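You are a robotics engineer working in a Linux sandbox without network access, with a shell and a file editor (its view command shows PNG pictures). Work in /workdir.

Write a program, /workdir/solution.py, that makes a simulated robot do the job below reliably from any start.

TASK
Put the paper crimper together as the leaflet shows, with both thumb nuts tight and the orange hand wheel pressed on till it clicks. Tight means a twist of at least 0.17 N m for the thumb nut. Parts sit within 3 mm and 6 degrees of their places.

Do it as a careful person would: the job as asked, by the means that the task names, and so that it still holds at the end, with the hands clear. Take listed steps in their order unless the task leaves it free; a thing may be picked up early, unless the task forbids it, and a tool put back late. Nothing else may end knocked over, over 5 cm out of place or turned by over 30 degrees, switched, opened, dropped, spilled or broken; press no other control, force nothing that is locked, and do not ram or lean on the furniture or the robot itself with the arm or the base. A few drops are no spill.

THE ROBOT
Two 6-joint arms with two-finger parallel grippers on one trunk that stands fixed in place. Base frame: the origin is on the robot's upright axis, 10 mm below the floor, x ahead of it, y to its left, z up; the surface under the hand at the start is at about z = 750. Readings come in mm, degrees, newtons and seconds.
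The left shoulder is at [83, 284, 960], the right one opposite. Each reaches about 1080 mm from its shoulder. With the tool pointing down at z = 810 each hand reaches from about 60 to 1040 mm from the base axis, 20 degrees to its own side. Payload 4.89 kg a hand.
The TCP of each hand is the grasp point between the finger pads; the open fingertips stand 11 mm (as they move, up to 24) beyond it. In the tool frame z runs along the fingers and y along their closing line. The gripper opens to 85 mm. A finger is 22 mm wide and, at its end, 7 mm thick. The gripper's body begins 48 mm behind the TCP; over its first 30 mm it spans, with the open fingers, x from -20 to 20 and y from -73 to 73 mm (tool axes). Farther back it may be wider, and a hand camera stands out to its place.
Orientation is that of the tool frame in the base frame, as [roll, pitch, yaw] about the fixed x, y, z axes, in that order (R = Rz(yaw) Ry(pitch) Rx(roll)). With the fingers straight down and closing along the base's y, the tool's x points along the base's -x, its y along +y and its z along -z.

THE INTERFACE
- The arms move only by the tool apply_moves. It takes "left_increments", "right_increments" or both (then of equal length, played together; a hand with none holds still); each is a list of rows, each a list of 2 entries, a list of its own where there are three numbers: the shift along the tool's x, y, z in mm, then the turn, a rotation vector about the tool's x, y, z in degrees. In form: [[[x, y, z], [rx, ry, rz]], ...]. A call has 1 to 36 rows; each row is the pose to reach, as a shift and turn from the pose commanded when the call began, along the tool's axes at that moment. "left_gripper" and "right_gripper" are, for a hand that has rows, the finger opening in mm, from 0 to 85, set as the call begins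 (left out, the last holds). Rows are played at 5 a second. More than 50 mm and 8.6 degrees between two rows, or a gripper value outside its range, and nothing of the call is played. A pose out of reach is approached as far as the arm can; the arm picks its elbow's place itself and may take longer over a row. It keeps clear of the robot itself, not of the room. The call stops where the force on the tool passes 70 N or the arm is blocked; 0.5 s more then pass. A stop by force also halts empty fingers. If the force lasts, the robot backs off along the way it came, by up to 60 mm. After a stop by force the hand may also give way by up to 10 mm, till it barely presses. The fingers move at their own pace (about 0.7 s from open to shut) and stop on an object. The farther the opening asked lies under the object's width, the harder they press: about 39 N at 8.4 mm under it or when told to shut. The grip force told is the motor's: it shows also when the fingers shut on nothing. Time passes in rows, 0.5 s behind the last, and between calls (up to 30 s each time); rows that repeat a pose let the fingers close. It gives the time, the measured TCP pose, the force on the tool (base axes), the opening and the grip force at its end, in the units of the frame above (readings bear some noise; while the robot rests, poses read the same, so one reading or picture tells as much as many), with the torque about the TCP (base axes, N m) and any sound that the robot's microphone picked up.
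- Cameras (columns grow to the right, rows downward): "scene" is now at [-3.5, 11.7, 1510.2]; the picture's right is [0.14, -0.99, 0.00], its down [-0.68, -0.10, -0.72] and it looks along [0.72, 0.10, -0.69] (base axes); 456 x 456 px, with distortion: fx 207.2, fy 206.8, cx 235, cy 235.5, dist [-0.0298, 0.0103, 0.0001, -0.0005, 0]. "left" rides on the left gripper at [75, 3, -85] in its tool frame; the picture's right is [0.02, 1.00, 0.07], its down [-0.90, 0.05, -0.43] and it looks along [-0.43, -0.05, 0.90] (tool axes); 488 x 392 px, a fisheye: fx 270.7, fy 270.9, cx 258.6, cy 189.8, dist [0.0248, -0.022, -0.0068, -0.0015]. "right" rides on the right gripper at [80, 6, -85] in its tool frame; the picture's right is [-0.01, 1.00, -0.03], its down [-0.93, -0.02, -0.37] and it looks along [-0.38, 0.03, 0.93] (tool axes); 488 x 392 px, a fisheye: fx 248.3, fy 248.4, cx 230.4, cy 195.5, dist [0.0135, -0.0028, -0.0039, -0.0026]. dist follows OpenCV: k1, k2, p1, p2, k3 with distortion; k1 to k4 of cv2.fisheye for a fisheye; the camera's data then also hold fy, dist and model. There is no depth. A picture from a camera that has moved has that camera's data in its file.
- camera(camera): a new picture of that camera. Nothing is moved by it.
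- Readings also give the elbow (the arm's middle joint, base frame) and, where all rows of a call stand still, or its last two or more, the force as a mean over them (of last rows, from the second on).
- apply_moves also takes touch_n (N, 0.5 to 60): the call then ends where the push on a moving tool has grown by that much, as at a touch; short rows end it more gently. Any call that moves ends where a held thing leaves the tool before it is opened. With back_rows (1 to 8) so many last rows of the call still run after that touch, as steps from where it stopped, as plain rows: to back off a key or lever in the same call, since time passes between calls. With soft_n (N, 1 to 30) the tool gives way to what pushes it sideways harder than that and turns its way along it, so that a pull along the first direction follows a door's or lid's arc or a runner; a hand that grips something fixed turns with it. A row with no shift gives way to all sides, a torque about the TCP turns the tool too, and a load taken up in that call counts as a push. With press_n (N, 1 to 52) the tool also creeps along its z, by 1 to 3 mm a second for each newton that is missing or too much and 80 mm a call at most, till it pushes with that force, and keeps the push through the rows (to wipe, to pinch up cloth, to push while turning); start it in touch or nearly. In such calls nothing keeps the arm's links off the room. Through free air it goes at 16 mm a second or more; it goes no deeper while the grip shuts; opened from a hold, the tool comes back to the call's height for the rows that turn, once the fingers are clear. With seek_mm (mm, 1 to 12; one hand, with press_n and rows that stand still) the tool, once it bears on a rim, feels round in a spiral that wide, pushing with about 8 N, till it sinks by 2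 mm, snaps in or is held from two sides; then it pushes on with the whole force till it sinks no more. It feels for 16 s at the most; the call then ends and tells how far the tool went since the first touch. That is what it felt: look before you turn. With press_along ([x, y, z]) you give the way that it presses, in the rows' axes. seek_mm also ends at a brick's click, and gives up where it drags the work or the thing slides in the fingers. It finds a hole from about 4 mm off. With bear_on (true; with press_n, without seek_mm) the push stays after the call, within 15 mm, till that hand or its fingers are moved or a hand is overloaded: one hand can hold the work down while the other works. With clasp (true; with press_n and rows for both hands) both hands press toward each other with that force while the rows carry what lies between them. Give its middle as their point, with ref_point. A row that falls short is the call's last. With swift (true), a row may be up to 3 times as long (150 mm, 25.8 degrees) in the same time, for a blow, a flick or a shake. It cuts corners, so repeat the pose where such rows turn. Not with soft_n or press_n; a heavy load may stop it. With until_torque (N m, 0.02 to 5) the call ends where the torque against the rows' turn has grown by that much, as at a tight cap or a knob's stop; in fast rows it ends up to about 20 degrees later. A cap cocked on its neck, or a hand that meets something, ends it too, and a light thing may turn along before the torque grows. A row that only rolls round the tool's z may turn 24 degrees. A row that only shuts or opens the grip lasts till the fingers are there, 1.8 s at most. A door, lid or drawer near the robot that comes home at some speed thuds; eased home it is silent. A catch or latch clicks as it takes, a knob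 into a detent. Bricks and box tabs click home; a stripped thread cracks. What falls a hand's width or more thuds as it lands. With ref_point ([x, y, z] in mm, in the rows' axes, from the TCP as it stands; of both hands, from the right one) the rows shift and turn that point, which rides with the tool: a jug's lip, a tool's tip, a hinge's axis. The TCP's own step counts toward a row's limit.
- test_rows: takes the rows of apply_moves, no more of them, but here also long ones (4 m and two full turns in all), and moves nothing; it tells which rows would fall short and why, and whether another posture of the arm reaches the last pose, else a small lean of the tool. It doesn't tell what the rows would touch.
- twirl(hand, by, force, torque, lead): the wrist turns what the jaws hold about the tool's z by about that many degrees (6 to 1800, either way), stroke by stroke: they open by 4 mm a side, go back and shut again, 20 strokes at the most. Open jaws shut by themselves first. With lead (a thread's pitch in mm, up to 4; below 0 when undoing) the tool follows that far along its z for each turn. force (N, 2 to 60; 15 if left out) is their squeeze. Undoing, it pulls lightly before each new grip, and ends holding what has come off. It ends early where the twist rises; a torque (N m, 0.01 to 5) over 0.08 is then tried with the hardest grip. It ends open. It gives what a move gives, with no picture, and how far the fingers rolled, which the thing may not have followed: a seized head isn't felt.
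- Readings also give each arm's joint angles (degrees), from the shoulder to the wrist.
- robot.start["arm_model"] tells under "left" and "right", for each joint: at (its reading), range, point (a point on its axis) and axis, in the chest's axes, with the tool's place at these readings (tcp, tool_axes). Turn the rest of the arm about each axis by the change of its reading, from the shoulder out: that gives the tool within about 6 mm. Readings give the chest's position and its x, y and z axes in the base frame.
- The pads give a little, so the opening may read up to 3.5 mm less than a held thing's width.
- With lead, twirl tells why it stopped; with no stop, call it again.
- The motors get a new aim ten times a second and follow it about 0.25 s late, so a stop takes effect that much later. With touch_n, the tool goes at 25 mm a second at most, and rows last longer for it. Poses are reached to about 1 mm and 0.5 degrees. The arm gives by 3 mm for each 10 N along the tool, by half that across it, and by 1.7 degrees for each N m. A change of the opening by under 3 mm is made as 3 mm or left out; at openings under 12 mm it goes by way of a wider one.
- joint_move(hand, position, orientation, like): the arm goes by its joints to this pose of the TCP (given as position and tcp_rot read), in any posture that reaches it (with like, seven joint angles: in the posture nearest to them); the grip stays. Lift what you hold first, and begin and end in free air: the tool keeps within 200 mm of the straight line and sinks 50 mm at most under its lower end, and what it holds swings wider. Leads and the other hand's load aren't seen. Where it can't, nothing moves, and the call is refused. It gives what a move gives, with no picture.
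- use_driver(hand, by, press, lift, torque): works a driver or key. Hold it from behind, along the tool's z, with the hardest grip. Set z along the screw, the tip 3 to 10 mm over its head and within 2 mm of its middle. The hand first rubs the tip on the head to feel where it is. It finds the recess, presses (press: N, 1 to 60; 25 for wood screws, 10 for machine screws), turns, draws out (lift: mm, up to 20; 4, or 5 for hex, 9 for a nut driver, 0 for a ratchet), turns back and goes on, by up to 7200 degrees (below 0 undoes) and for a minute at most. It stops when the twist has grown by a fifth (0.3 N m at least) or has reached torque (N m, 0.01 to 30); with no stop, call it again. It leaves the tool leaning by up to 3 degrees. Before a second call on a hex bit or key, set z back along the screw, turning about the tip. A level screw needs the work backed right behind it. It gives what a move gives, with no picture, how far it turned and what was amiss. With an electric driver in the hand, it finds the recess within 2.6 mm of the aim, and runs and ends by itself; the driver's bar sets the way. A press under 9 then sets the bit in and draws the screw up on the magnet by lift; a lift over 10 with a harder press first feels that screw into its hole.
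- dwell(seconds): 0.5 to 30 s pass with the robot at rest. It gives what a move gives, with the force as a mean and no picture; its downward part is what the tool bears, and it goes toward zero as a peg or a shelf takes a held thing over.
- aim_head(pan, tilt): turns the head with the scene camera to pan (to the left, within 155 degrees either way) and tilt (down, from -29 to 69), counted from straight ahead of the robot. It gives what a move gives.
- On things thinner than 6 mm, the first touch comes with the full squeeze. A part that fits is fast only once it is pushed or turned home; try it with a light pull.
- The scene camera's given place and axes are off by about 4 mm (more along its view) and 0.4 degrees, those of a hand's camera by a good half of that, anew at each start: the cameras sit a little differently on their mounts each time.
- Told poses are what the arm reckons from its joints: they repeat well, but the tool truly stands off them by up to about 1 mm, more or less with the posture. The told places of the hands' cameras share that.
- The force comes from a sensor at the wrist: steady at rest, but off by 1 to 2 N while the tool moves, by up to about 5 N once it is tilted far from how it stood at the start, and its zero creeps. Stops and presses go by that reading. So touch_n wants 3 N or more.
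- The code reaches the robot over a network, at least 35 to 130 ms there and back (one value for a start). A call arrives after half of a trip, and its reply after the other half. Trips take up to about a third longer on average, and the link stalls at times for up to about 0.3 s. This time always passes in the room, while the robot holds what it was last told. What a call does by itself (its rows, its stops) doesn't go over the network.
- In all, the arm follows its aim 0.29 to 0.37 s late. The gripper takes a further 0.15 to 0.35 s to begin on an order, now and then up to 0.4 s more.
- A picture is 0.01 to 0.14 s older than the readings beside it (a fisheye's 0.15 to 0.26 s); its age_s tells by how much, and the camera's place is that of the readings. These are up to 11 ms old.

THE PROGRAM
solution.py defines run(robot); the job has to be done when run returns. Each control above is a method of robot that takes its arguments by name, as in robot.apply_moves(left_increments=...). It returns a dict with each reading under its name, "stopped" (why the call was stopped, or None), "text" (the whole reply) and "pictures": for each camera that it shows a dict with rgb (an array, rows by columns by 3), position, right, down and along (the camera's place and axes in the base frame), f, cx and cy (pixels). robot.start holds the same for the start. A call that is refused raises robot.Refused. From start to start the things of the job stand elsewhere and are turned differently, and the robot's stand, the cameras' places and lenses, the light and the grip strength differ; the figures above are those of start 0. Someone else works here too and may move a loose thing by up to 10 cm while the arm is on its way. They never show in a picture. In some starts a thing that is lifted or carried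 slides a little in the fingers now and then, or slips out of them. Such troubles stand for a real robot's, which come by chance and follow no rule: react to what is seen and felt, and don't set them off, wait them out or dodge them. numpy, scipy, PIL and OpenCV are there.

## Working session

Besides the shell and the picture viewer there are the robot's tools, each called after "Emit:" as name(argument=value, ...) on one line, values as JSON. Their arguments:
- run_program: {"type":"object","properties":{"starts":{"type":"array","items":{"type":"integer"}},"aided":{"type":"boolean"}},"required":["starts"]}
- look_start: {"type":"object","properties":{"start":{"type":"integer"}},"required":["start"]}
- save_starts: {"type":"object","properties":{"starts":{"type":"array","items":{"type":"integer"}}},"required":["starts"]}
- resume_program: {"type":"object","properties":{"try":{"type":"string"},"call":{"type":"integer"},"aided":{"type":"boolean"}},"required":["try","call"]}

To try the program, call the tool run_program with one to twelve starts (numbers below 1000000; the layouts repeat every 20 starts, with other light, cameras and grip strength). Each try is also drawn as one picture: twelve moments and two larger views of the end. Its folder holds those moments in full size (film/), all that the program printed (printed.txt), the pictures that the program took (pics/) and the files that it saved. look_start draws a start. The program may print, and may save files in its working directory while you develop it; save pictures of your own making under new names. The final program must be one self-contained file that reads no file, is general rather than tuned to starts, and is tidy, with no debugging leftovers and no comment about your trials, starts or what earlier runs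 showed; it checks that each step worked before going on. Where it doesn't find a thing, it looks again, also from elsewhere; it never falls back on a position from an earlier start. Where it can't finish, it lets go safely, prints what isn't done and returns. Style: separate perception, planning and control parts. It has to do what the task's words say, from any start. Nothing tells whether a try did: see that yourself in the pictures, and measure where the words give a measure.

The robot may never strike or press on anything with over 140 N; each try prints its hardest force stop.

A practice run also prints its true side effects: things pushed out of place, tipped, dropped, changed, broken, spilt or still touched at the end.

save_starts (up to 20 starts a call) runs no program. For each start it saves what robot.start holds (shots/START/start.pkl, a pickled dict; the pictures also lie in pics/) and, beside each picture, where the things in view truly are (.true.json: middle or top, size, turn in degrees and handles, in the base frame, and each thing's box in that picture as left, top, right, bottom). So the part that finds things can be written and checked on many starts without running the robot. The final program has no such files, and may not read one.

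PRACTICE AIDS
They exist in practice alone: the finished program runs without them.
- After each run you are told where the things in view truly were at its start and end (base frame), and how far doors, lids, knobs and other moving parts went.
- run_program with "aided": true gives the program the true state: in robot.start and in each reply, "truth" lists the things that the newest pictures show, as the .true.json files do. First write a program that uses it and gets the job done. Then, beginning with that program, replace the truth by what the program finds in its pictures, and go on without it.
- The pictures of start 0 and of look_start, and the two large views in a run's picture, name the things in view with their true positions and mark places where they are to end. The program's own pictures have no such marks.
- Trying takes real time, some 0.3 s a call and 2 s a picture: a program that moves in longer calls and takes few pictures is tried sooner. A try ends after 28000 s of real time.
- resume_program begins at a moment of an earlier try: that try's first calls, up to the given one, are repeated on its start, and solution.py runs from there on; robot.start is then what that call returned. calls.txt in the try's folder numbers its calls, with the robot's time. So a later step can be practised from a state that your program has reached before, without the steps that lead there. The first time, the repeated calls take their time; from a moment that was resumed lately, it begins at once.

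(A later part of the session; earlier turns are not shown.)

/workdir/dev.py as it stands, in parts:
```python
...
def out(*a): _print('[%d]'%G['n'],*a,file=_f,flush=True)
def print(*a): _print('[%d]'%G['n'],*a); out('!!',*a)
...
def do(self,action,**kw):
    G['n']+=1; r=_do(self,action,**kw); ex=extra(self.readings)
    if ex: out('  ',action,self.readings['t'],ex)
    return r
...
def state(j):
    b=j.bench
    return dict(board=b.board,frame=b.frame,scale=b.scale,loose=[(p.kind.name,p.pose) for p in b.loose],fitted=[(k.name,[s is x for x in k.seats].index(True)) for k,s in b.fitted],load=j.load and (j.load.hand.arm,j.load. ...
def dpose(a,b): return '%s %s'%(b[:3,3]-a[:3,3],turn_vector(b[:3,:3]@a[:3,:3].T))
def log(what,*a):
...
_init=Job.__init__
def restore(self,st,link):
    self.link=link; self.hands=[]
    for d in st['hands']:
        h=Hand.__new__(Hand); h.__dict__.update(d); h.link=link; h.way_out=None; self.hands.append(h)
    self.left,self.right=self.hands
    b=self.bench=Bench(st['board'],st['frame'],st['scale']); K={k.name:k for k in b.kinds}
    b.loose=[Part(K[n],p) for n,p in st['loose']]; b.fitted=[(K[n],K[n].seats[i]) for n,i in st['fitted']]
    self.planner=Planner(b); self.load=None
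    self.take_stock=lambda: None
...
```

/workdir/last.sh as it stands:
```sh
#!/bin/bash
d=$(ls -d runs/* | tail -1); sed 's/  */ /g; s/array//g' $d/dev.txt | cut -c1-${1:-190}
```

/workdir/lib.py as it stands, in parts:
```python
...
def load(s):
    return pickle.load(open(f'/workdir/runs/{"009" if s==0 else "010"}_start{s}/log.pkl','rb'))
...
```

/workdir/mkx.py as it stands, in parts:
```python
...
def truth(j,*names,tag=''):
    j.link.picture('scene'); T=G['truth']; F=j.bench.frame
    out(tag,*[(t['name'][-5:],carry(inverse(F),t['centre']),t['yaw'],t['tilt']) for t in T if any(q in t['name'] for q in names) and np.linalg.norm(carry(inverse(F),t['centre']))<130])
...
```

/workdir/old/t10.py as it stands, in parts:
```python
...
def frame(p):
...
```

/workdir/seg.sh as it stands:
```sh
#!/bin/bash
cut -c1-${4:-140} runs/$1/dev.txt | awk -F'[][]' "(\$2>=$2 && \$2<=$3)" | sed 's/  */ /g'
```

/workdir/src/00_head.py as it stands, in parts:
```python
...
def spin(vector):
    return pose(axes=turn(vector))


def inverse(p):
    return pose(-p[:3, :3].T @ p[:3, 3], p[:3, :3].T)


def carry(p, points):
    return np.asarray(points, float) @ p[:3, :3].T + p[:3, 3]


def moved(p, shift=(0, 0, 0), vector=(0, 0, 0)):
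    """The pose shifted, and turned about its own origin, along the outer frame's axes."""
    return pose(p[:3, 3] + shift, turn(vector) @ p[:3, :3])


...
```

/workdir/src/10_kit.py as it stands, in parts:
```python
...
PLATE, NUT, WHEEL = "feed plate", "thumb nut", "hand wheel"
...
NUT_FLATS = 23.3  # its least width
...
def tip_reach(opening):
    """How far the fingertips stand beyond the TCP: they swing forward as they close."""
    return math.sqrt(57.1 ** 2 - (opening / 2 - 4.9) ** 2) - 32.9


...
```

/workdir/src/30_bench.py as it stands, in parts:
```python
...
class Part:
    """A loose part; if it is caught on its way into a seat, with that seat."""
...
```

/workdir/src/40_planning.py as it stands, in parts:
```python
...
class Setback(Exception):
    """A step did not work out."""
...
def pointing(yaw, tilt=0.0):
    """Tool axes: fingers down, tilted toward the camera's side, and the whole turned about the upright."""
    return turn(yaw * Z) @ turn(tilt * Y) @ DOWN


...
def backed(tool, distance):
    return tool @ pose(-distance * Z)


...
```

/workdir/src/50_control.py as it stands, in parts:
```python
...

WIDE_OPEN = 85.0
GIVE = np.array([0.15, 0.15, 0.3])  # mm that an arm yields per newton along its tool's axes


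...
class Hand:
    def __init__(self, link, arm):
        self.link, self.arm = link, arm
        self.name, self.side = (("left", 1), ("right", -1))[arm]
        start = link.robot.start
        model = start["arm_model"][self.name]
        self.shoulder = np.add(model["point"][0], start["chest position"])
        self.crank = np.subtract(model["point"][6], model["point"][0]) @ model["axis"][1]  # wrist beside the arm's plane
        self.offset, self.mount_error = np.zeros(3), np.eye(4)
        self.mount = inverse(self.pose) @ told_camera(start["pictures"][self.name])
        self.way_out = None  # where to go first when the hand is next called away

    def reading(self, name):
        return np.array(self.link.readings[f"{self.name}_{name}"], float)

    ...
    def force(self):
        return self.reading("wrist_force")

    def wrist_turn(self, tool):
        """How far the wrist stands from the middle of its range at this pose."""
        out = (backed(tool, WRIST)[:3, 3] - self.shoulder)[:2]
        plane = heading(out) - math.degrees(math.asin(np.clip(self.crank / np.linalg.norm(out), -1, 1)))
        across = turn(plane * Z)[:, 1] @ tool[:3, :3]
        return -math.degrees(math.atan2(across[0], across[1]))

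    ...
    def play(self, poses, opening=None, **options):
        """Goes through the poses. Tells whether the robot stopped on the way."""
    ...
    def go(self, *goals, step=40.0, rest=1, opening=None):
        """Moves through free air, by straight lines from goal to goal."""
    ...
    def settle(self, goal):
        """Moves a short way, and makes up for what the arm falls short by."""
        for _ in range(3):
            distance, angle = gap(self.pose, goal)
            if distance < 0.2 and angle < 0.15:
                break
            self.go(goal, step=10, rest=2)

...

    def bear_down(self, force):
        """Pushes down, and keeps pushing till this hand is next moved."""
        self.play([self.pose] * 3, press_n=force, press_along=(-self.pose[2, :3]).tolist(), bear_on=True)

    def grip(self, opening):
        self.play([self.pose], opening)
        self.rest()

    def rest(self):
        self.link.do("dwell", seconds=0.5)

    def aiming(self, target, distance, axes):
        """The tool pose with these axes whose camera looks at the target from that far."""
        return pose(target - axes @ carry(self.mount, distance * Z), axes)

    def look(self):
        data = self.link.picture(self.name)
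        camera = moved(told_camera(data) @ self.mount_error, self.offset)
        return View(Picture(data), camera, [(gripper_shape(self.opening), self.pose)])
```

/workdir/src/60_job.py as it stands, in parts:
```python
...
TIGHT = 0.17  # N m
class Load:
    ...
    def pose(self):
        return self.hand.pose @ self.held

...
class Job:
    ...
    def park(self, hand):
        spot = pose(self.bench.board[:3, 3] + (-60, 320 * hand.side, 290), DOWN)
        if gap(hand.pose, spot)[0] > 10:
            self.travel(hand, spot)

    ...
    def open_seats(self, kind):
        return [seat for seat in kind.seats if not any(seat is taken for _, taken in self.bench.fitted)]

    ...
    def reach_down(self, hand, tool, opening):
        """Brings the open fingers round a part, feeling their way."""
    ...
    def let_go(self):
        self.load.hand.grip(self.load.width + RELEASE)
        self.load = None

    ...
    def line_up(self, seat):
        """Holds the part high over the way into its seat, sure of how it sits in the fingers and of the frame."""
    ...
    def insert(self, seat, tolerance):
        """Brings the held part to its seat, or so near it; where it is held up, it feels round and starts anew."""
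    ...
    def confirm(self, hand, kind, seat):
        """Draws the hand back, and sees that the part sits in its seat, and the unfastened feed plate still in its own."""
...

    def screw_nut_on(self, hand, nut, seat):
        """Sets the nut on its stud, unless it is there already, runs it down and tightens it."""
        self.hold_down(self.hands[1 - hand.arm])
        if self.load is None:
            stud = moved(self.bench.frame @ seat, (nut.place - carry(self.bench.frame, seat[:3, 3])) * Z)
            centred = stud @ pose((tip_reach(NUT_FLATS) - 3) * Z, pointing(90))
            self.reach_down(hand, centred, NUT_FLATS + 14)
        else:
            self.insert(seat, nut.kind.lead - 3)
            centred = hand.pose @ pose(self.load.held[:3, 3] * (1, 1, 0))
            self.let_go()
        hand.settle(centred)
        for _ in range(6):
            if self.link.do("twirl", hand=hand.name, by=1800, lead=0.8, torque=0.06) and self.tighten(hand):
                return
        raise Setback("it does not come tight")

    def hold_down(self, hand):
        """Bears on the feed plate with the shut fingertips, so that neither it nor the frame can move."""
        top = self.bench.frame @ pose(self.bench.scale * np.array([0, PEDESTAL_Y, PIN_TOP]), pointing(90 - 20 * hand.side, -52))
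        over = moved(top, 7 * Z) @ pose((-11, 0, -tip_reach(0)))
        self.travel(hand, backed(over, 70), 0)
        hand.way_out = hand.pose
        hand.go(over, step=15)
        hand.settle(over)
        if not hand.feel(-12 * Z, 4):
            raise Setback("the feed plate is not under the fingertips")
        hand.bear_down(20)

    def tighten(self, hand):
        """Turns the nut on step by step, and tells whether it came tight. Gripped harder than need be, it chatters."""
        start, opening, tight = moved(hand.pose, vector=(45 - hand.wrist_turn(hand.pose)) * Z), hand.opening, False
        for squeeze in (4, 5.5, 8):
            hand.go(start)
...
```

View /workdir/runs/034_start19/film.png

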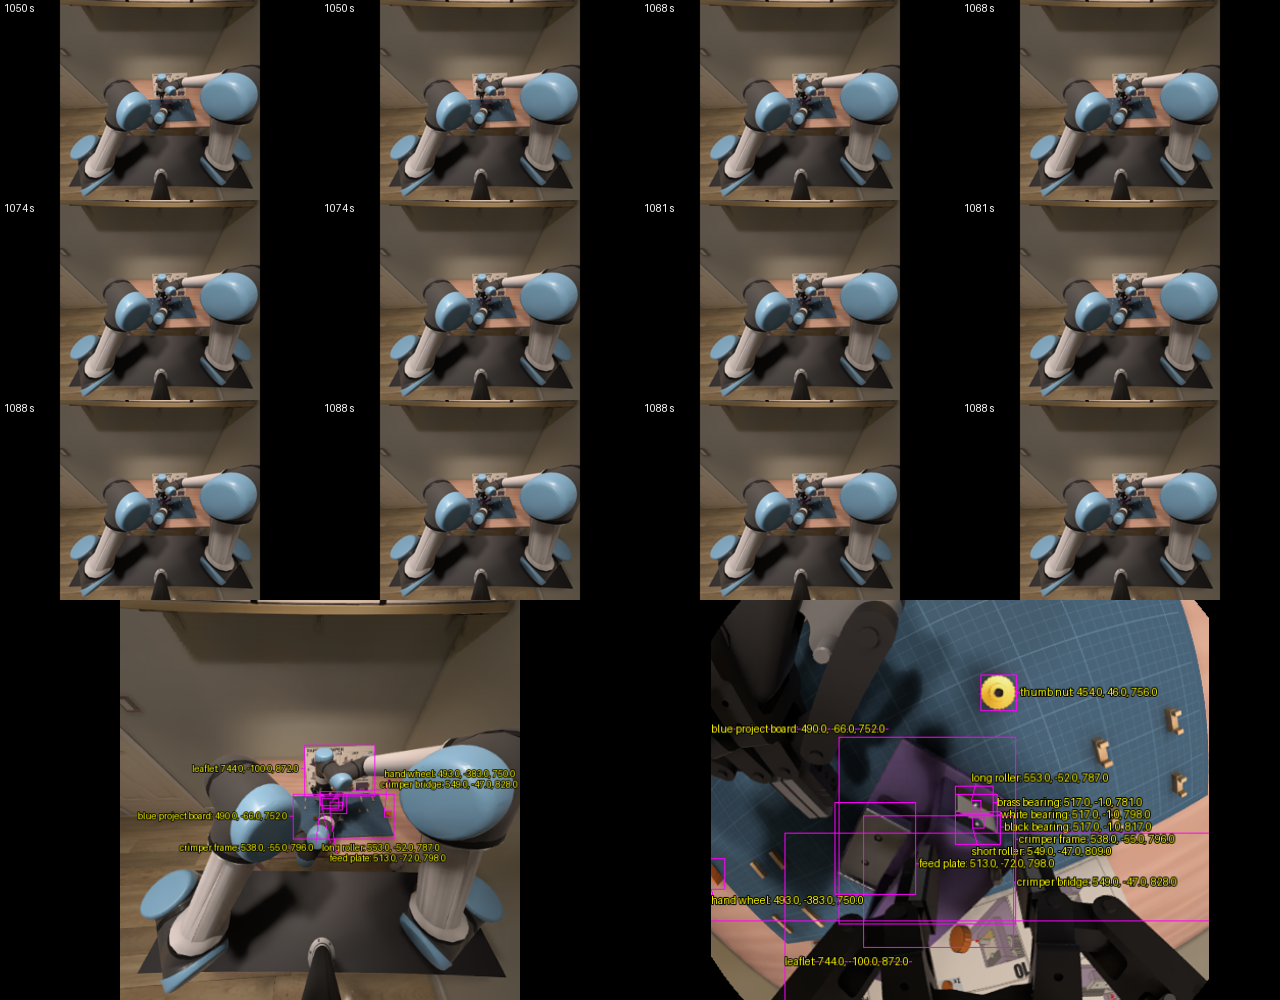

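```bash
cd /workdir && cat t46.py; python - <<'EOF'
import pickle,numpy as np
np.set_printoptions(precision=1,suppress=True,linewidth=200)
for r,lo,hi in(('031_start16',375,500),('031_start19',385,700),('033_start19',0,999)):
    D=pickle.load(open('runs/%s/log.pkl'%r,'rb')); print(r)
    for v in D['views']:
        if lo<=v['n']<=hi and v['truth']:
            print(v['n'],v['arm'],[(t['name'][-5:],t['centre'],t['yaw']) for t in v['truth'] if t['name'][-5:] in('board','frame')],v['joints'])
EOF
./seg.sh 031_start16 424 490 200
```

```text
from lib import *
D=loadrun(sys.argv[1]); names=sys.argv[2:]
v=D['views'][40]
print([ (t['name'],list(t.keys())) for t in v['truth']][:4])
last={}
for v in D['views']:
    if not v['truth']: continue
    T={t['name']:t for t in v['truth']}
    fr=[t for n,t in T.items() if 'frame' in n]
    if not fr: continue
    fr=fr[0]
    for n,t in T.items():
        if any(q in n for q in names):
            F=v['state']['frame']
            d=(np.array(t['centre'])-fr['centre'])@F[:3,:3]
            if n not in last or np.abs(d-last[n]).max()>0.5:
                if np.linalg.norm(d)<100: print(v['n'],n,d,t.get('turn'),t.get('yaw'),'frame',fr['centre'],fr.get('turn'),fr.get('yaw'), v['state']['load'] and v['state']['load'][1])
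                last[n]=d
031_start16
382 1 [('frame', [646.0, -84.0, 790.0], -90.0), ('board', [623.0, -84.0, 746.0], -89.0)] [ 13.5  28.6   0.   94.3 122.9  89.7 -76.4]
416 1 [('board', [623.0, -84.0, 746.0], -89.0), ('frame', [646.0, -85.0, 790.0], -90.0)] [ 15.8   5.3   0.  121.4 126.9  89.7 -15.4]
418 1 [('board', [623.0, -84.0, 746.0], -89.0), ('frame', [646.0, -85.0, 790.0], -90.0)] [  1.3  12.4   0.  129.3 141.9  90.1 -29.4]
422 1 [('board', [623.0, -84.0, 746.0], -89.0), ('frame', [646.0, -85.0, 790.0], -90.0)] [  1.4  20.6   0.  130.8 151.1  90.1 -29.9]
425 1 [('board', [623.0, -84.0, 746.0], -89.0), ('frame', [646.0, -85.0, 790.0], -90.0)] [  1.4  20.6   0.  130.8 151.1  90.1 -29.9]
428 1 [('frame', [646.0, -85.0, 790.0], -90.0), ('board', [623.0, -84.0, 746.0], -89.0)] [ 21.9  37.    0.   75.3 112.5  90.1 -67.7]
437 1 [('frame', [646.0, -85.0, 790.0], -90.0), ('board', [623.0, -84.0, 746.0], -89.0)] [ 21.9  38.7   0.   77.2 116.1  90.2 -67.7]
485 1 [('frame', [689.0, -91.0, 790.0], -51.0), ('board', [623.0, -84.0, 746.0], -89.0)] [ 16.5  28.5   0.   89.3 117.6  90.1 -39.7]
487 1 [('frame', [689.0, -91.0, 790.0], -51.0), ('board', [623.0, -84.0, 746.0], -89.0)] [ 20.   29.2   0.   88.  116.9  89.9  73.8]
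489 1 [('frame', [689.0, -91.0, 790.0], -51.0), ('board', [623.0, -84.0, 746.0], -89.0)] [ 11.5  23.7   0.   85.6 109.4  89.9 -44.5]
491 1 [('frame', [689.0, -91.0, 790.0], -51.0), ('board', [623.0, -84.0, 746.0], -89.0)] [ 22.6  28.6   0.   78.3 106.9  90.1  76.7]
495 1 [('frame', [689.0, -91.0, 790.0], -51.0), ('board', [623.0, -84.0, 746.0], -89.0)] [ -5.1  18.5   0.  104.5 123.1  90.   54. ]
497 1 [('board', [623.0, -84.0, 746.0], -89.0), ('frame', [689.0, -91.0, 790.0], -51.0)] [-10.3  13.6   0.  127.3 141.   90.   48.8]
031_start19
391 1 [('frame', [485.0, -54.0, 796.0], -88.0), ('board', [461.0, -54.0, 752.0], -88.0)] [ 21.4  14.2   0.  115.  129.2  90.1 -71.2]
484 1 [('frame', [485.0, -55.0, 796.0], -88.0), ('board', [461.0, -55.0, 752.0], -88.0)] [ 12.8 -13.1   0.  136.9 124.   90.3 -34.8]
486 1 [('frame', [485.0, -55.0, 796.0], -88.0), ('board', [461.0, -55.0, 752.0], -88.0)] [ -4.8   0.6   0.  142.2 142.8  89.9 -51.9]
490 1 [('board', [461.0, -55.0, 752.0], -88.0), ('frame', [485.0, -55.0, 796.0], -88.0)] [ -4.7  11.4   0.  144.6 156.1  89.9 -51.9]
493 1 [('board', [461.0, -55.0, 752.0], -88.0), ('frame', [485.0, -55.0, 796.0], -88.0)] [ -4.7  11.4   0.  144.6 156.1  89.9 -51.9]
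496 1 [('frame', [485.0, -55.0, 796.0], -88.0), ('board', [461.0, -55.0, 752.0], -88.0)] [ 30.6  22.8   0.   97.1 120.   90.  -61.9]
505 1 [('frame', [485.0, -55.0, 796.0], -88.0), ('board', [461.0, -55.0, 752.0], -88.0)] [ 30.5  25.1   0.   99.  124.2  90.  -62. ]
033_start19
520 1 [('board', [460.0, -55.0, 752.0], -88.0), ('frame', [515.0, -59.0, 796.0], -66.0)] [ 30.   26.4   0.  100.7 127.4  89.2  -5. ]
521 0 [('board', [460.0, -55.0, 752.0], -88.0), ('frame', [515.0, -59.0, 796.0], -66.0)] [ 47.5  41.7   0.  125.  218.1 113.2  19.6]
524 1 [('board', [460.0, -55.0, 752.0], -88.0), ('frame', [515.0, -58.0, 796.0], -65.0)] [ 30.2  27.2   0.   99.9 128.1  90.  148.1]
525 0 [('board', [460.0, -55.0, 752.0], -88.0), ('frame', [515.0, -58.0, 796.0], -65.0)] [ 47.6  41.7   0.  125.  218.7 113.3  19.5]
[424] TAKE thumb nut right [ 491.9 -275.7 749.7] lean 0 hold [ 0. 0. 20.8] open 37 w 23.7/23.2 err [-0.1 -0.3 -0.4] 
[425] held thumb nut [-0.3 0.3 0. ] [ 0. 0. -0.] sup 0.80 w 23.7
[428] held thumb nut [-0.4 0.2 0. ] [ 0. -0. -0.] sup 0.88 w 23.7
[428] stands 0.71 0.79
[437] held thumb nut [-0.3 0.1 0. ] [ 0. -0. 0.] sup 0.88 w 23.7
[442] insert thumb nut (0, 0) short 6.4 [ 2.4 -0.1 2.3]
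[448] twirl 948.0 ['fingers rolled: 1120.0', 'strokes: 7']
[449] twirl 1010.6 ['fingers rolled: 900.0', 'strokes: 6']
[450] twirl 1046.2 ['fingers rolled: 307.0', 'strokes: 4', 'stopped: the twist at the wrist rose to the torque asked for']
[478] twist 4 [-0.04, -0.08, 0.09, 0.08, 0.15, 0.13, 0.16, 0.2, 0.16, 0.1, 0.15, 0.18, 0.19, 0.19, 0.19, 0.24, 0.31, 0.26, 0.29, 0.26, 0.34, 0.32] [40, 38, 35, 35, 35, 35, 35, 35, 35, 35, 36, 35, 3
[487] frame [-1.9 38.9] 38.9 sup 0.71
```

```bash
cd /workdir && for d in runs/025* runs/026* runs/031*; do echo "$d $(grep '!!' $d/dev.txt | cut -c1-70 | head -5 | tr '\n' ';')"; done; cat > x1.py <<'EOF'
def experiment(j):
    h=j.right; o=j.left; F=j.bench.frame; k=j.bench.scale
    def rep(tag):
        out(tag,j.link.readings['t'],'F',h.force@F[:3,:3],'oF',o.force@F[:3,:3],'oM',100*o.reading('moment')@F[:3,:3],'otcp',carry(inverse(F),o.pose[:3,3]),o.reading('grip_width'),o.reading('finger_force'),o.reading('joint angles'))
    h.grip(36); rep('open')
    for i in range(14):
        j.link.do('dwell',seconds=0.5 if i<8 else 5); rep('dw')
    truth(j,'plate','nut','frame')
    for i in range(4):
        h.play([h.pose@pose(-1*Z)]); rep('up')
    truth(j,'plate','nut','frame')
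    for i in range(6):
        h.play([h.pose@spin(a*Z) for a in (5,10)]); rep('cw')
    truth(j,'plate','nut','frame')
EOF
python mkx.py x1.py 031_start19 517
```

```text
runs/025_start1 [300] !! black bearing: it is not where it was; trying again;
runs/025_start2 [64] !! feed plate: the fingers did not close on it squarely; trying a;[311] !! black bearing: it is not between the fingers; trying again;[316] !! black bearing: it is not where it was; trying again;
runs/025_start3 
runs/025_start4 [125] !! brass bearing: the left hand was stopped: stopped in row 6 (l;[311] !! black bearing: it is not between the fingers; trying again;[317] !! black bearing: it is not where it was; trying again;
runs/025_start5 [328] !! short roller: it does not go into its seat; trying again;
runs/025_start6 [413] !! thumb nut: it is not between the fingers; trying again;[419] !! thumb nut: it is not where it was; trying again;
runs/026_start7 
runs/026_start8 [216] !! white bearing: it does not go into its seat; trying again;[274] !! white bearing: it does not go into its seat; trying again;[323] !! white bearing: it does not go into its seat; trying again;[378] !! white bearing: it does not go into its seat; trying again;[429] !! white bearing: it does not go into its seat; trying again;
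runs/026_start9 
runs/031_start10 [431] !! thumb nut: the right hand fell short by 9 mm and 1 degrees;[496] !! thumb nut: the left hand fell short by 10 mm and 1 degrees;
runs/031_start11 [493] !! thumb nut: the right hand fell short by 9 mm and 2 degrees;[615] !! thumb nut: the right hand fell short by 9 mm and 1 degrees;
runs/031_start14 [89] !! brass bearing: it is not between the fingers;[95] !! brass bearing: it is not where it was;[169] !! long roller: it has slid in the fingers;[285] !! short roller: it has slid in the fingers;[409] !! bridge: the right hand was stopped: stopped in row 11 (right ;
runs/031_start16 [410] !! thumb nut: the left hand fell short by 11 mm and 2 degrees;[761] !! Not finished: the hand wheel could not be fitted. Still to be;
runs/031_start19 [89] !! brass bearing: it is not between the fingers;[95] !! brass bearing: it is not where it was;[478] !! thumb nut: the left hand fell short by 9 mm and 1 degrees;[700] !! thumb nut: it does not come tight;[713] !! thumb nut: the feed plate is not under the fingertips;
runs/031_start8 [121] !! brass bearing: it is not between the fingers;[127] !! brass bearing: it is not where it was;[378] !! black bearing: it does not go into its seat;[510] !! thumb nut: the left hand fell short by 8 mm and 1 degrees;[567] !! thumb nut: the left hand fell short by 9 mm and 1 degrees;
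```

Emit:
resume_program(try="031_start19", call=517, aided=true)

```text
start 19: the program ran to its end; ended at 1109 s after 29 calls; force stops 0; side effects: crimper table is still touched; picture: runs/035_start19/film.png
truly, at the start (base frame, mm): brass bearing middle [388.0, 203.0, 756.0], turned -140.0 degrees; brass bearing middle [347.0, 73.0, 756.0], turned 136.0 degrees; white bearing middle [399.0, -149.0, 761.0], turned 94.0 degrees; white bearing middle [394.0, 10.0, 761.0], turned 12.0 degrees; black bearing middle [417.0, 73.0, 757.0], turned 165.0 degrees; black bearing middle [343.0, 282.0, 746.0], turned 147.0 degrees; long roller middle [493.0, 153.0, 765.0], turned 2.0 degrees; short roller middle [557.0, 163.0, 761.0], turned 155.0 degrees; crimper bridge middle [569.0, -253.0, 760.0], turned 103.0 degrees; feed plate middle [482.0, -229.0, 762.0], turned -91.0 degrees; hand wheel middle [482.0, -369.0, 750.0], turned -117.0 degrees; thumb nut middle [374.0, -231.0, 756.0], turned 159.0 degrees; thumb nut middle [412.0, -313.0, 756.0], turned 162.0 degrees; leaflet middle [743.0, -100.0, 872.0], turned -85.0 degrees; crimper frame middle [485.0, -53.0, 796.0], turned -88.0 degrees; blue project board middle [461.0, -54.0, 752.0], turned -88.0 degrees
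truly, at the end (base frame, mm): brass bearing middle [496.0, 1.0, 781.0], turned -88.0 degrees; brass bearing middle [500.0, -110.0, 781.0], turned 92.0 degrees; white bearing middle [500.0, -110.0, 798.0], turned 92.0 degrees; white bearing middle [496.0, 1.0, 798.0], turned 92.0 degrees; black bearing middle [495.0, 1.0, 817.0], turned -88.0 degrees; black bearing middle [500.0, -110.0, 817.0], turned 92.0 degrees; long roller middle [498.0, -61.0, 787.0], turned 2.0 degrees; short roller middle [498.0, -54.0, 809.0], turned 2.0 degrees; crimper bridge middle [498.0, -55.0, 828.0], turned -88.0 degrees; feed plate middle [454.0, -56.0, 798.0], turned -88.0 degrees; hand wheel middle [482.0, -371.0, 750.0], turned -113.0 degrees; thumb nut middle [483.0, -111.0, 838.0], turned -57.0 degrees; thumb nut middle [512.0, 2.0, 844.0], turned -155.0 degrees; crimper frame middle [485.0, -55.0, 796.0], turned -88.0 degrees; blue project board middle [461.0, -55.0, 752.0], turned -88.0 degrees; leaflet middle [743.0, -100.0, 872.0], turned -85.0 degrees
```

```bash
cd /workdir && ./last.sh | sed 's/  */ /g' | cut -c1-220
```

```text
[519] open 1053.8 F [-0.1 0.3 1.1] oF [-1.1 -0.5 19.4] oM [45.9 -3.9 10. ] otcp [ -3.8 -55.7 70.9] 0.0 28.2 [ 47.3 42.3 0. 124.8 215.9 113.2 19.2]
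[520] dw 1054.9 F [-0.3 0.3 1. ] oF [-0.5 -0.6 19.8] oM [43.1 2.2 17. ] otcp [ -3.8 -55.7 70.9] 0.0 27.8 [ 47.3 42.3 0. 124.8 215.9 113.2 19.2]
[521] dw 1056.1 F [-0.1 0.3 1. ] oF [-0.8 -0.3 19.3] oM [46. -1.9 12. ] otcp [ -3.8 -55.7 70.9] 0.0 28.0 [ 47.3 42.3 0. 124.8 215.9 113.2 19.2]
[522] dw 1057.2 F [-0.3 0.3 0.9] oF [-0.5 -0.4 19.7] oM [43.1 2.2 15. ] otcp [ -3.7 -55.7 70.9] 0.0 27.7 [ 47.3 42.3 0. 124.8 215.9 113.2 19.2]
[523] dw 1058.4 F [-0.2 0.6 0.8] oF [-0.7 -0.7 19.4] oM [46. -0.9 14. ] otcp [ -3.7 -55.7 70.9] 0.0 27.8 [ 47.3 42.3 0. 124.8 215.9 113.2 19.2]
[524] dw 1059.5 F [-0.2 0.4 0.8] oF [-0.4 -0.7 19.5] oM [47. 0. 16.] otcp [ -3.7 -55.7 70.9] 0.0 28.1 [ 47.3 42.3 0. 124.8 215.9 113.2 19.2]
[525] dw 1060.7 F [-0.1 0.5 0.9] oF [-0.7 -1. 19.8] oM [46. 0.1 14. ] otcp [ -3.7 -55.7 70.9] 0.0 27.3 [ 47.3 42.3 0. 124.8 215.9 113.2 19.2]
[526] dw 1061.8 F [-0.2 0.2 1.2] oF [-0.7 -0.6 19.6] oM [44. 0.1 14. ] otcp [ -3.7 -55.7 70.9] 0.0 28.2 [ 47.3 42.3 0. 124.8 215.9 113.2 19.2]
[527] dw 1062.9 F [0. 0.6 1.1] oF [-1. -0.6 19.9] oM [40.9 -2.7 9. ] otcp [ -3.7 -55.7 70.9] 0.0 27.9 [ 47.3 42.3 0. 124.8 215.9 113.2 19.2]
[528] dw 1068.6 F [-0.2 0.3 0.9] oF [-0.3 -0.4 19.8] oM [38.1 2.4 14. ] otcp [ -3.7 -55.7 70.9] 0.0 27.8 [ 47.3 42.3 0. 124.8 215.9 113.2 19.2]
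[529] dw 1074.2 F [-0.3 0.3 0.9] oF [-0.6 -0.3 19.9] oM [36.9 -2.6 9. ] otcp [ -3.6 -55.8 70.9] 0.0 28.5 [ 47.3 42.3 0. 124.8 215.9 113.2 19.2]
[530] dw 1079.9 F [0. 0.2 0.8] oF [-0.4 -0.7 19.8] oM [41. -1.7 12. ] otcp [ -3.6 -55.8 70.9] 0.0 27.9 [ 47.3 42.3 0. 124.8 215.9 113.2 19.2]
[531] dw 1085.5 F [-0.1 0.2 0.8] oF [ 0.4 -0.9 19.9] oM [43.3 5.2 20. ] otcp [ -3.6 -55.8 70.9] 0.0 27.6 [ 47.3 42.3 0. 124.8 215.9 113.2 19.2]
[532] dw 1091.2 F [-0.3 0.5 1. ] oF [ 0.2 -0.6 19.4] oM [44.1 2.1 15. ] otcp [ -3.5 -55.8 70.9] 0.0 28.1 [ 47.3 42.3 0. 124.8 215.9 113.2 19.2]
[533] dw 1096.8 F [-0.1 0.3 1. ] oF [-0.1 -0.9 20. ] oM [41. -0.7 12. ] otcp [ -3.5 -55.8 70.9] 0.0 28.6 [ 47.3 42.3 0. 124.8 215.9 113.2 19.2]
[534] ('plate', ([ 0.5, -44.9, 48.4]), -88.0, 0) ('b nut', ([ 56.7, -18.2, 88.4]), -57.0, 0) ('b nut', ([-55. , 15.5, 94.4]), -155.0, 0) ('frame', ([ 0.8, -13.9, 46.4]), -88.0, 0)
[535] up 1098.0 F [0.4 0.1 0.7] oF [-0.1 -0.5 19.6] oM [40. -0.7 11. ] otcp [ -3.5 -55.8 70.9] 0.0 27.9 [ 47.3 42.3 0. 124.8 215.9 113.2 19.2]
[536] up 1099.0 F [ 0.2 -0. 0.6] oF [-0. -0.4 19.6] oM [40. -0.7 12. ] otcp [ -3.5 -55.8 70.9] 0.0 27.7 [ 47.3 42.3 0. 124.8 215.9 113.2 19.2]
[537] up 1100.1 F [ 0.1 -0. 0.5] oF [-0. -0.6 19.5] oM [44. -0.9 13. ] otcp [ -3.5 -55.8 70.9] 0.0 27.6 [ 47.3 42.3 0. 124.8 215.9 113.2 19.2]
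[538] up 1101.1 F [ 0.2 -0. -0. ] oF [-0.2 -0.9 19.8] oM [42. -0.8 12. ] otcp [ -3.5 -55.8 70.9] 0.0 28.1 [ 47.3 42.3 0. 124.8 215.9 113.2 19.2]
[539] ('plate', ([ 0.5, -44.9, 48.4]), -88.0, 0) ('b nut', ([ 56.7, -18.2, 88.4]), -57.0, 0) ('b nut', ([-55. , 15.5, 94.4]), -155.0, 0) ('frame', ([ 0.8, -13.9, 46.4]), -88.0, 0)
[540] cw 1102.5 F [ 0.3 -0.6 0.5] oF [-0. -0.6 19.7] oM [41. -0.7 12. ] otcp [ -3.5 -55.8 70.9] 0.0 28.4 [ 47.3 42.3 0. 124.8 215.9 113.2 19.2]
[541] cw 1103.7 F [ 0.7 -0.2 0.6] oF [-0.2 -0.7 19.9] oM [39. -1.7 11. ] otcp [ -3.5 -55.8 70.9] 0.0 27.5 [ 47.3 42.3 0. 124.8 215.9 113.2 19.2]
[542] cw 1105.0 F [ 0.2 -0.1 0.5] oF [ 0.2 -0.7 19.4] oM [43. 0.2 14. ] otcp [ -3.5 -55.8 70.9] 0.0 28.0 [ 47.3 42.3 0. 124.8 215.9 113.2 19.2]
[543] cw 1106.2 F [-0.2 0.4 0.7] oF [-0. -0.5 19.9] oM [40.1 1.3 12. ] otcp [ -3.5 -55.8 70.9] 0.0 27.4 [ 47.3 42.3 0. 124.8 215.9 113.2 19.2]
[544] cw 1107.5 F [ 0.5 -0.2 0.6] oF [ 0.2 -0.7 19.8] oM [42. 0.2 15. ] otcp [ -3.5 -55.8 70.9] 0.0 27.9 [ 47.3 42.3 0. 124.8 215.9 113.2 19.2]
[545] cw 1108.7 F [-0.1 0. 0.4] oF [ 0.1 -0.6 19.5] oM [44. -0.9 13. ] otcp [ -3.5 -55.8 70.9] 0.0 28.4 [ 47.3 42.3 0. 124.8 215.9 113.2 19.2]
[546] ('plate', ([ 0.5, -44.9, 48.4]), -88.0, 0) ('b nut', ([ 56.7, -18.2, 88.4]), -57.0, 0) ('b nut', ([-55. , 15.5, 94.4]), -155.0, 0) ('frame', ([ 0.8, -13.9, 46.4]), -88.0, 0)
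```

```bash
cd /workdir
grep -n "def screw_nut_on" -A48 src_025/60_job.py; for d in runs/025* runs/026*; do grep -h "twist " $d/dev.txt | grep -v twirl | cut -c1-150; done
```

```text
375:    def screw_nut_on(self, seat):
376-        hand, kind = self.load.hand, self.load.kind
377-        self.insert(seat, kind.lead - 3)
378-        centred = hand.pose @ pose(self.load.held[:3, 3] * (1, 1, 0))
379-        self.let_go()
380-        hand.settle(centred)
381-        for _ in range(6):
382-            if self.link.do("twirl", hand=hand.name, by=1800, lead=0.8, torque=0.06) and self.tighten(hand):
383-                return
384-        raise Setback("it does not come tight")
385-
386-    def tighten(self, hand):
387-        """Turns the nut with a firm grip, bearing down so that the frame stays put. Tells whether it came tight."""
388-        opening = hand.opening
389-        # Twirling leaves the fingers square to the nut's flats, where they hold best.
390-        hand.go(moved(hand.pose, vector=NUT_FLATS * round(1 - hand.wrist_turn(hand.pose) / NUT_FLATS) * Z), rest=2)
391-        idle, start = hand.reading("moment")[2], hand.pose
392-        hand.grip(0)
393-        hand.play([moved(hand.pose, -20 * GIVE[2] * share * Z) for share in (0.3, 0.7, 1, 1)])
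394-        twists = [0.0, 0.0]
395-        while sorted(twists)[-2] < 1.9 * TIGHT and gap(start, hand.pose)[1] < 45 and len(twists) < 20:
396-            hand.play([hand.pose @ spin(angle * Z) for angle in (1.5, 3, 3)])
397-            twists.append(hand.reading("moment")[2] - idle)
398-        log('twist', np.round(twists, 2).tolist(), hand.opening, hand.force[2])
399-        hand.play([moved(hand.pose, 20 * GIVE[2] * Z)] * 2)
400-        hand.grip(opening)
401-        return sorted(twists)[-2] > 1.45 * TIGHT
402-
403-    def press_wheel_on(self, seat):
404-        """Presses the wheel on with the right hand while the left fingertips back the shaft's other end."""
405-        frame, kind = self.bench.frame, self.load.kind
406-        end = pose(self.bench.scale * np.array([-SHORT_END, 0, LOWER_AXIS]), pointing(180, 60))
407-        self.travel(self.left, frame @ moved(end, -12 * X) @ pose((-11, 0, -tip_reach(0))), 0)
408-        self.left.way_out = moved(self.left.pose, -10 * frame[:3, 0])
409-        self.left.feel(16 * frame[:3, 0], 3, 1)
410-        self.link.sounds.clear()
411-        self.insert(seat, kind.lead - 5)
412-        idle, steps = self.right.force, 0
413-        while not self.clicked() and (self.right.force - idle) @ frame[:3, 0] < 50 and steps < 18:
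414-            self.squeeze(5)
415-            steps += 1
416-            log('press', self)
417-        self.squeeze(-(self.right.force - idle) @ frame[:3, 0] - 3)
418-        if not self.clicked():
419-            raise Setback("it did not click")
420-        self.let_go()
421-
422-    def clicked(self):
423-        return any("snap" in sound or "click" in sound for sound in self.link.sounds)
[436]    twist [0.0, 0.0, 0.09, 0.06, 0.01, -0.04, -0.04, 0.11, 0.16, 0.15, 0.24, 0.23, 0.3, 0.23, 0.36, 0.33] 22.40 9.70
[486]    twist [0.0, 0.0, 0.07, 0.18, 0.22, 0.25, 0.25, 0.33, 0.25, 0.34] 22.40 11.40
[459]    twist [0.0, 0.0, 0.25, 0.22, 0.06, 0.13, 0.38, 0.37] 23.60 13.20
[515]    twist [0.0, 0.0, 0.21, 0.18, 0.21, 0.23, 0.23, 0.3, 0.32, 0.11, 0.25, 0.35, 0.31, 0.27, 0.18, 0.41] 21.60 13.90
[404]    twist [0.0, 0.0, 0.13, 0.04, 0.22, 0.21, 0.24, 0.13, 0.34, 0.3, 0.27, 0.39] 24.00 13.70
[458]    twist [0.0, 0.0, 0.11, 0.17, 0.1, 0.28, 0.28, 0.25, 0.25, 0.18, 0.07, 0.24, 0.26, 0.36, 0.37] 22.50 10.90
[475]    twist [0.0, 0.0, 0.14, 0.14, 0.15, 0.22, 0.16, 0.28, 0.3, 0.39, 0.39] 22.00 13.60
[526]    twist [0.0, 0.0, 0.2, 0.25, 0.23, 0.28, 0.28, 0.36, 0.31, 0.3, 0.44] 22.00 12.10
[507]    twist [0.0, 0.0, 0.15, 0.23, 0.28, 0.13, 0.34, 0.21, 0.35] 23.20 13.30
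[557]    twist [0.0, 0.0, 0.13, 0.15, 0.21, 0.15, 0.21, 0.32, 0.27, 0.35, 0.43] 24.40 13.20
[396]    twist [0.0, 0.0, 0.17, 0.06, 0.1, 0.04, 0.19, 0.37, 0.24, 0.56] 23.10 15.80
[464]    twist [0.0, 0.0, -0.04, 0.03, 0.16, 0.18, 0.03, 0.08, 0.0, 0.49, 0.13, 0.1, 0.42] 24.70 10.20
[439]    twist [0.16, 0.08, 0.25, 0.19, 0.15, 0.16, 0.18, 0.39, 0.25, 0.26, 0.44, 0.27, 0.25, 0.43, 0.47] 23.10 9.10
[514]    twist [0.04, 0.07, 0.07, 0.15, 0.39, 0.21, 0.42, 0.35] 22.80 10.10
[475]    twist [0.15, 0.01, 0.08, 0.15, -0.02, 0.14, 0.39, 0.49] 22.30 13.30
[564]    twist [0.15, 0.33, 0.11, 0.42, 0.32, 0.47, 0.27, 0.28, 0.3, 0.28, 0.62, 0.64] 22.80 10.30
```

```bash
cd /workdir && python - <<'EOF'
import re
p='src/60_job.py'; s=open(p).read()
a=s.index('    def screw_nut_on'); b=s.index('    def press_wheel_on')
s=s[:a]+'''    def screw_nut_on(self, hand, nut, seat):
        """Sets the nut on its stud, unless it is there already, runs it down and tightens it.

        The grip is no harder than need be, or the nut chatters on its thread and shakes the frame.
        """
        if self.load is None:
            stud = moved(self.bench.frame @ seat, (nut.place - carry(self.bench.frame, seat[:3, 3])) * Z)
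            centred = stud @ pose((tip_reach(NUT_FLATS) - 3) * Z, pointing(90))
            self.reach_down(hand, centred, NUT_FLATS + 14)
        else:
            hand.grip(self.load.width - 3.5)
            self.insert(seat, nut.kind.lead - 3)
            centred = hand.pose @ pose(self.load.held[:3, 3] * (1, 1, 0))
            self.let_go()
        hand.settle(centred)
        for _ in range(6):
            if self.link.do("twirl", hand=hand.name, by=1800, lead=0.8, torque=0.06) and self.tighten(hand):
                return
        raise Setback("it does not come tight")

    def tighten(self, hand):
        """Turns the nut on, with a harder grip each time that the fingers slip. Tells whether it came tight."""
        square, opening, most = moved(hand.pose, vector=45 * round(1 - hand.wrist_turn(hand.pose) / 45) * Z), hand.opening, 0
        for force in (33, 45, 60):
            hand.go(square)
            hand.settle(square)
            most = max(most, hand.wrench(NUT_FLATS * self.bench.scale, force, 1.6 * TIGHT))
            hand.grip(opening)
            if not 0.4 * TIGHT < most < 1.5 * TIGHT:
                break
        return most > 1.15 * TIGHT

'''+s[b:]
open(p,'w').write(s)
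p='src/50_control.py'; s=open(p).read()
a=s.index('    def bear_down'); b=s.index('    def rest')
s=s[:a]+'''    def grip(self, opening):
        self.play([self.pose], opening)
        self.rest()
        if opening == 0:
            self.strength = float(self.reading("finger_force"))

    def clasp(self, width, force):
        """Grips a thing of about this width with about this force, if the hand has that much."""
        wide, force = self.opening, min(force, self.strength)
        opening = width - 1 - FULL_SQUEEZE * force / self.strength
        self.grip(opening)
        excess = self.reading("finger_force") - force
        if abs(excess) > 5:
            self.grip(wide)
            self.grip(opening + FULL_SQUEEZE * excess / self.strength)

    def wrench(self, width, force, enough):
        """Grips a nut from above, bears on it and turns it by steps till the twist is enough. Gives the most twist."""
        idle = []
        for _ in range(4):
            self.rest()
            idle.append(self.reading("moment")[2])
        self.clasp(width, force)
        self.play([moved(self.pose, -depth * Z) for depth in (2, 4, 6, 6)])
        twists, most = [0.0] * 3, 0.0
        ff = []
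        while len(twists) < 18 and most < enough:
            self.play([self.pose @ spin(angle * Z) for angle in (1.5, 3, 3)])
            twists.append(self.reading("moment")[2] - np.mean(idle))
            most = max(most, np.mean(twists[-4:]))
            ff.append(int(self.reading("finger_force")))
        log('twist', self.strength, np.round(twists[3:], 2).tolist(), min(ff), max(ff), self.force)
        self.play([moved(self.pose, 6 * Z)] * 2)
        return most

'''+s[b:]
s=s.replace('''WIDE_OPEN = 85.0
''','''WIDE_OPEN = 85.0
FULL_SQUEEZE = 7.5  # mm over which the grip grows to its full strength
''').replace('''        self.way_out = None  # where''','''        self.strength = 39.0  # N, read anew whenever the fingers shut
        self.way_out = None  # where''')
open(p,'w').write(s)
s=open('dev.py').read()
s=s.replace("'mount_error','mount')}","'mount_error','mount','strength')}").replace("h=Hand.__new__(Hand); h.__dict__","h=Hand.__new__(Hand); h.strength=39.; h.__dict__")
open('dev.py','w').write(s)
EOF
./seg.sh 026_start9 440 530 120 | grep -v "held\|stands"; ./seg.sh 026_start7 380 420 120| grep -v "held\|stands"
cat > x1.py <<'EOF'
def experiment(j):
    r=G['run']; b=j.bench; kind=[k for k in b.kinds if k.name==NUT][0]
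    truth(j,'plate','nut','frame')
    _w=Hand.wrench
    def w(self,*a):
        truth(j,'plate','nut','frame',tag='pre'); m=_w(self,*a); truth(j,'plate','nut','frame',tag='post'); return m
    Hand.wrench=w
    if j.load:
        h=j.load.hand; h.strength=float(h.reading('finger_force'))
        seat=min(j.open_seats(kind), key=lambda s: s[0, 3] * h.side)
        j.line_up(seat); j.screw_nut_on(h,Part(kind,j.load.pose),seat)
    else:
        h=j.right; h.strength=36.; seat=j.open_seats(kind)[0]
        o=j.left; o.play([moved(o.pose,z*Z) for z in (5,10,15,20)]); o.go(backed(o.pose,70)); j.park(o)
        for _ in range(6):
            if j.link.do("twirl", hand=h.name, by=1800, lead=0.8, torque=0.06) and j.tighten(h): break
    truth(j,'plate','nut','frame')
    j.confirm(h,kind,seat)
EOF
python mkx.py x1.py 031_start19 517 026_start9 521 026_start7 390
```

```text
[461] flats [24.0, 24.4, 24.0, 23.6, 22.8] 0.74
[475] twist [0.15, 0.01, 0.08, 0.15, -0.02, 0.14, 0.39, 0.49] 22.30 13.30
[483] frame [ 2.4 -0.5] -0.1 sup 0.62
[483] seated thumb nut sup 0.82 [-0.3 -2.1 -0. ] [0.2 0.1 0. ]
[483] ATTEMPT thumb nut t 1003.6 cpu 66
[492] lies 0.89 0.24 0.08
[494] TAKE thumb nut right [476.7 -19.2 763.8] lean 0 hold [ 0. 0. 20.7] open 38 w 24.4/24.1 err [-0. -0.5 0.2] 
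[503] frame [-0.2 -2.5] -0.2 sup 0.72
[513] insert thumb nut (0, 0) short 6.5 [-0.1 3.8 1.9]
[519] twirl 1130.5 ['fingers rolled: 1110.0', 'strokes: 7']
[520] twirl 1196.8 ['fingers rolled: 900.0', 'strokes: 6']
[521] twirl 1244.6 ['fingers rolled: 381.0', 'strokes: 5', 'stopped: the twist at the wrist rose to the torque asked 
[384] insert thumb nut (0, 0) short 11.1 [-0.9 0. 3. ]
[385] apply_moves 670.5 ['the right tool went since the first touch: [-4.3, 1.3, -5.0]']
[385] insert thumb nut seek short 5.9 [-2.1 -9.1 9.6]
[391] twirl 748.2 ['fingers rolled: 1120.0', 'strokes: 7']
[392] twirl 811.8 ['fingers rolled: 900.0', 'strokes: 6']
[393] twirl 838.0 ['fingers rolled: 129.0', 'strokes: 3', 'stopped: the twist at the wrist rose to the torque asked f
[418] flats [23.4, 24.5, 24.5, 24.1, 23.1] 0.85
```

```bash
cd /workdir && cat > x1.py <<'EOF'
def experiment(j):
    r=G['run']; b=j.bench; kind=[k for k in b.kinds if k.name==NUT][0]
    truth(j,'plate','nut','frame')
    _w=Hand.wrench
    def w(self,*a):
        truth(j,'plate','nut','frame',tag='pre'); m=_w(self,*a); truth(j,'plate','nut','frame',tag='post'); return m
    Hand.wrench=w
    j.load=None
    h=j.right; seat=j.open_seats(kind)[0]
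    if 'start19' in r:
        h.strength=36.
        o=j.left; o.play([moved(o.pose,z*Z) for z in (5,10,15,20)]); o.go(backed(o.pose,70)); j.park(o)
        for _ in range(6):
            if j.link.do("twirl", hand=h.name, by=1800, lead=0.8, torque=0.06) and j.tighten(h): break
    else:
        h.strength=66.; j.tighten(h)
    truth(j,'plate','nut','frame')
    j.confirm(h,kind,seat)
EOF
python mkx.py x1.py 031_start19 517 026_start9 521
```

```text
(no output)
```

Emit:
resume_program(try="031_start19", call=517, aided=true)

```text
start 19: the program ran to its end; ended at 1261 s after 40 calls; force stops 0; side effects: none; picture: runs/036_start19/film.png
truly, at the start (base frame, mm): brass bearing middle [388.0, 203.0, 756.0], turned -140.0 degrees; brass bearing middle [347.0, 73.0, 756.0], turned 136.0 degrees; white bearing middle [399.0, -149.0, 761.0], turned 94.0 degrees; white bearing middle [394.0, 10.0, 761.0], turned 12.0 degrees; black bearing middle [417.0, 73.0, 757.0], turned 165.0 degrees; black bearing middle [343.0, 282.0, 746.0], turned 147.0 degrees; long roller middle [493.0, 153.0, 765.0], turned 2.0 degrees; short roller middle [557.0, 163.0, 761.0], turned 155.0 degrees; crimper bridge middle [569.0, -253.0, 760.0], turned 103.0 degrees; feed plate middle [482.0, -229.0, 762.0], turned -91.0 degrees; hand wheel middle [482.0, -369.0, 750.0], turned -117.0 degrees; thumb nut middle [374.0, -231.0, 756.0], turned 159.0 degrees; thumb nut middle [412.0, -313.0, 756.0], turned 162.0 degrees; leaflet middle [743.0, -100.0, 872.0], turned -85.0 degrees; crimper frame middle [485.0, -53.0, 796.0], turned -88.0 degrees; blue project board middle [461.0, -54.0, 752.0], turned -88.0 degrees
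truly, at the end (base frame, mm): brass bearing middle [496.0, 2.0, 781.0], turned -88.0 degrees; brass bearing middle [500.0, -109.0, 781.0], turned 92.0 degrees; white bearing middle [500.0, -109.0, 798.0], turned 92.0 degrees; white bearing middle [496.0, 2.0, 798.0], turned 92.0 degrees; black bearing middle [495.0, 2.0, 817.0], turned -87.0 degrees; black bearing middle [500.0, -109.0, 817.0], turned 92.0 degrees; long roller middle [498.0, -60.0, 787.0], turned 2.0 degrees; short roller middle [498.0, -53.0, 809.0], turned 2.0 degrees; crimper bridge middle [498.0, -54.0, 828.0], turned -88.0 degrees; feed plate middle [455.0, -56.0, 798.0], turned -88.0 degrees; hand wheel middle [482.0, -371.0, 750.0], turned -113.0 degrees; thumb nut middle [483.0, -110.0, 838.0], turned -57.0 degrees; thumb nut middle [512.0, 3.0, 838.0], turned -179.0 degrees; crimper frame middle [485.0, -54.0, 796.0], turned -88.0 degrees; blue project board middle [461.0, -55.0, 752.0], turned -88.0 degrees; leaflet middle [743.0, -100.0, 872.0], turned -85.0 degrees
```

```bash
cd /workdir && ./last.sh | sed 's/  */ /g' | cut -c1-220
```

```text
[518] ('plate', ([ 0.5, -44.9, 48.4]), -88.0, 0) ('b nut', ([ 55.7, -18.2, 88.4]), -57.0, 0) ('b nut', ([-55. , 15.5, 94.4]), -155.0, 0) ('frame', ([ 0.8, -13.9, 46.4]), -88.0, 0)
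[523] twirl 1126.8 ['fingers rolled: 1110.0', 'strokes: 7']
[524] twirl 1189.9 ['fingers rolled: 900.0', 'strokes: 6']
[525] twirl 1215.5 ['fingers rolled: 126.0', 'strokes: 3', 'stopped: the twist at the wrist rose to the torque asked for']
[530] pre ('plate', ([ 0.6, -43.9, 48.4]), -88.0, 0) ('b nut', ([ 55.7, -18.2, 88.4]), -57.0, 0) ('b nut', ([-55. , 15.5, 88.4]), -153.0, 0) ('frame', ([ -0.2, -13.8, 46.4]), -88.0, 0)
[547] twist 36.00 [0.05, 0.08, 0.15, 0.24, 0.25, 0.26, 0.25, 0.27, 0.28, 0.29] 37 37 [-2. -2.4 11.7]
[549] post ('plate', ([ 0.6, -43.9, 48.4]), -88.0, 0) ('b nut', ([ 55.7, -18.2, 88.4]), -57.0, 0) ('b nut', ([-56. , 15.6, 88.4]), -179.0, 0) ('frame', ([ -0.2, -13.8, 46.4]), -88.0, 0)
[552] ('plate', ([ 0.6, -43.9, 48.4]), -88.0, 0) ('b nut', ([ 55.7, -18.2, 88.4]), -57.0, 0) ('b nut', ([-56. , 15.6, 88.4]), -179.0, 0) ('frame', ([ -0.2, -13.8, 46.4]), -88.0, 0)
[557] frame [ 0.3 -0. ] -0.1 sup 0.78
[557] seated thumb nut sup 0.86 [-0. -0.1 -0.5] [-0.4 -0.6 0. ] -0.4
```

Emit:
resume_program(try="026_start9", call=521, aided=true)

```text
start 9: the program ran to its end; ended at 1285 s after 32 calls; force stops 0; side effects: none; picture: runs/037_start9/film.png
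truly, at the start (base frame, mm): brass bearing middle [459.0, 100.0, 764.0], turned 52.0 degrees; brass bearing middle [505.0, 210.0, 764.0], turned -58.0 degrees; white bearing middle [540.0, -106.0, 769.0], turned -178.0 degrees; white bearing middle [421.0, 150.0, 769.0], turned 44.0 degrees; black bearing middle [473.0, 296.0, 765.0], turned 102.0 degrees; black bearing middle [354.0, 46.0, 754.0], turned 20.0 degrees; long roller middle [575.0, 234.0, 772.0], turned 1.0 degrees; short roller middle [643.0, 243.0, 772.0], turned -179.0 degrees; crimper bridge middle [648.0, -223.0, 768.0], turned 118.0 degrees; feed plate middle [559.0, -185.0, 769.0], turned 84.0 degrees; hand wheel middle [477.0, -258.0, 767.0], turned 60.0 degrees; thumb nut middle [477.0, -19.0, 764.0], turned 167.0 degrees; thumb nut middle [451.0, -127.0, 764.0], turned -122.0 degrees; leaflet middle [831.0, -59.0, 878.0], turned -93.0 degrees; crimper frame middle [561.0, 16.0, 805.0], turned -89.0 degrees; blue project board middle [536.0, 16.0, 759.0], turned -89.0 degrees
truly, at the end (base frame, mm): brass bearing middle [575.0, -44.0, 789.0], turned 91.0 degrees; brass bearing middle [572.0, 74.0, 789.0], turned -89.0 degrees; white bearing middle [575.0, -44.0, 808.0], turned 91.0 degrees; white bearing middle [572.0, 74.0, 808.0], turned 91.0 degrees; black bearing middle [572.0, 74.0, 827.0], turned 91.0 degrees; black bearing middle [574.0, -44.0, 827.0], turned -89.0 degrees; long roller middle [574.0, 8.0, 795.0], turned 1.0 degrees; short roller middle [573.0, 16.0, 819.0], turned -179.0 degrees; crimper bridge middle [574.0, 15.0, 839.0], turned -88.0 degrees; feed plate middle [528.0, 14.0, 807.0], turned 91.0 degrees; hand wheel middle [477.0, -258.0, 767.0], turned 60.0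 degrees; thumb nut middle [590.0, 74.0, 850.0], turned -35.0 degrees; thumb nut middle [557.0, -44.0, 850.0], turned 96.0 degrees; crimper frame middle [560.0, 15.0, 805.0], turned -89.0 degrees; blue project board middle [536.0, 16.0, 759.0], turned -89.0 degrees; leaflet middle [831.0, -59.0, 878.0], turned -93.0 degrees
```

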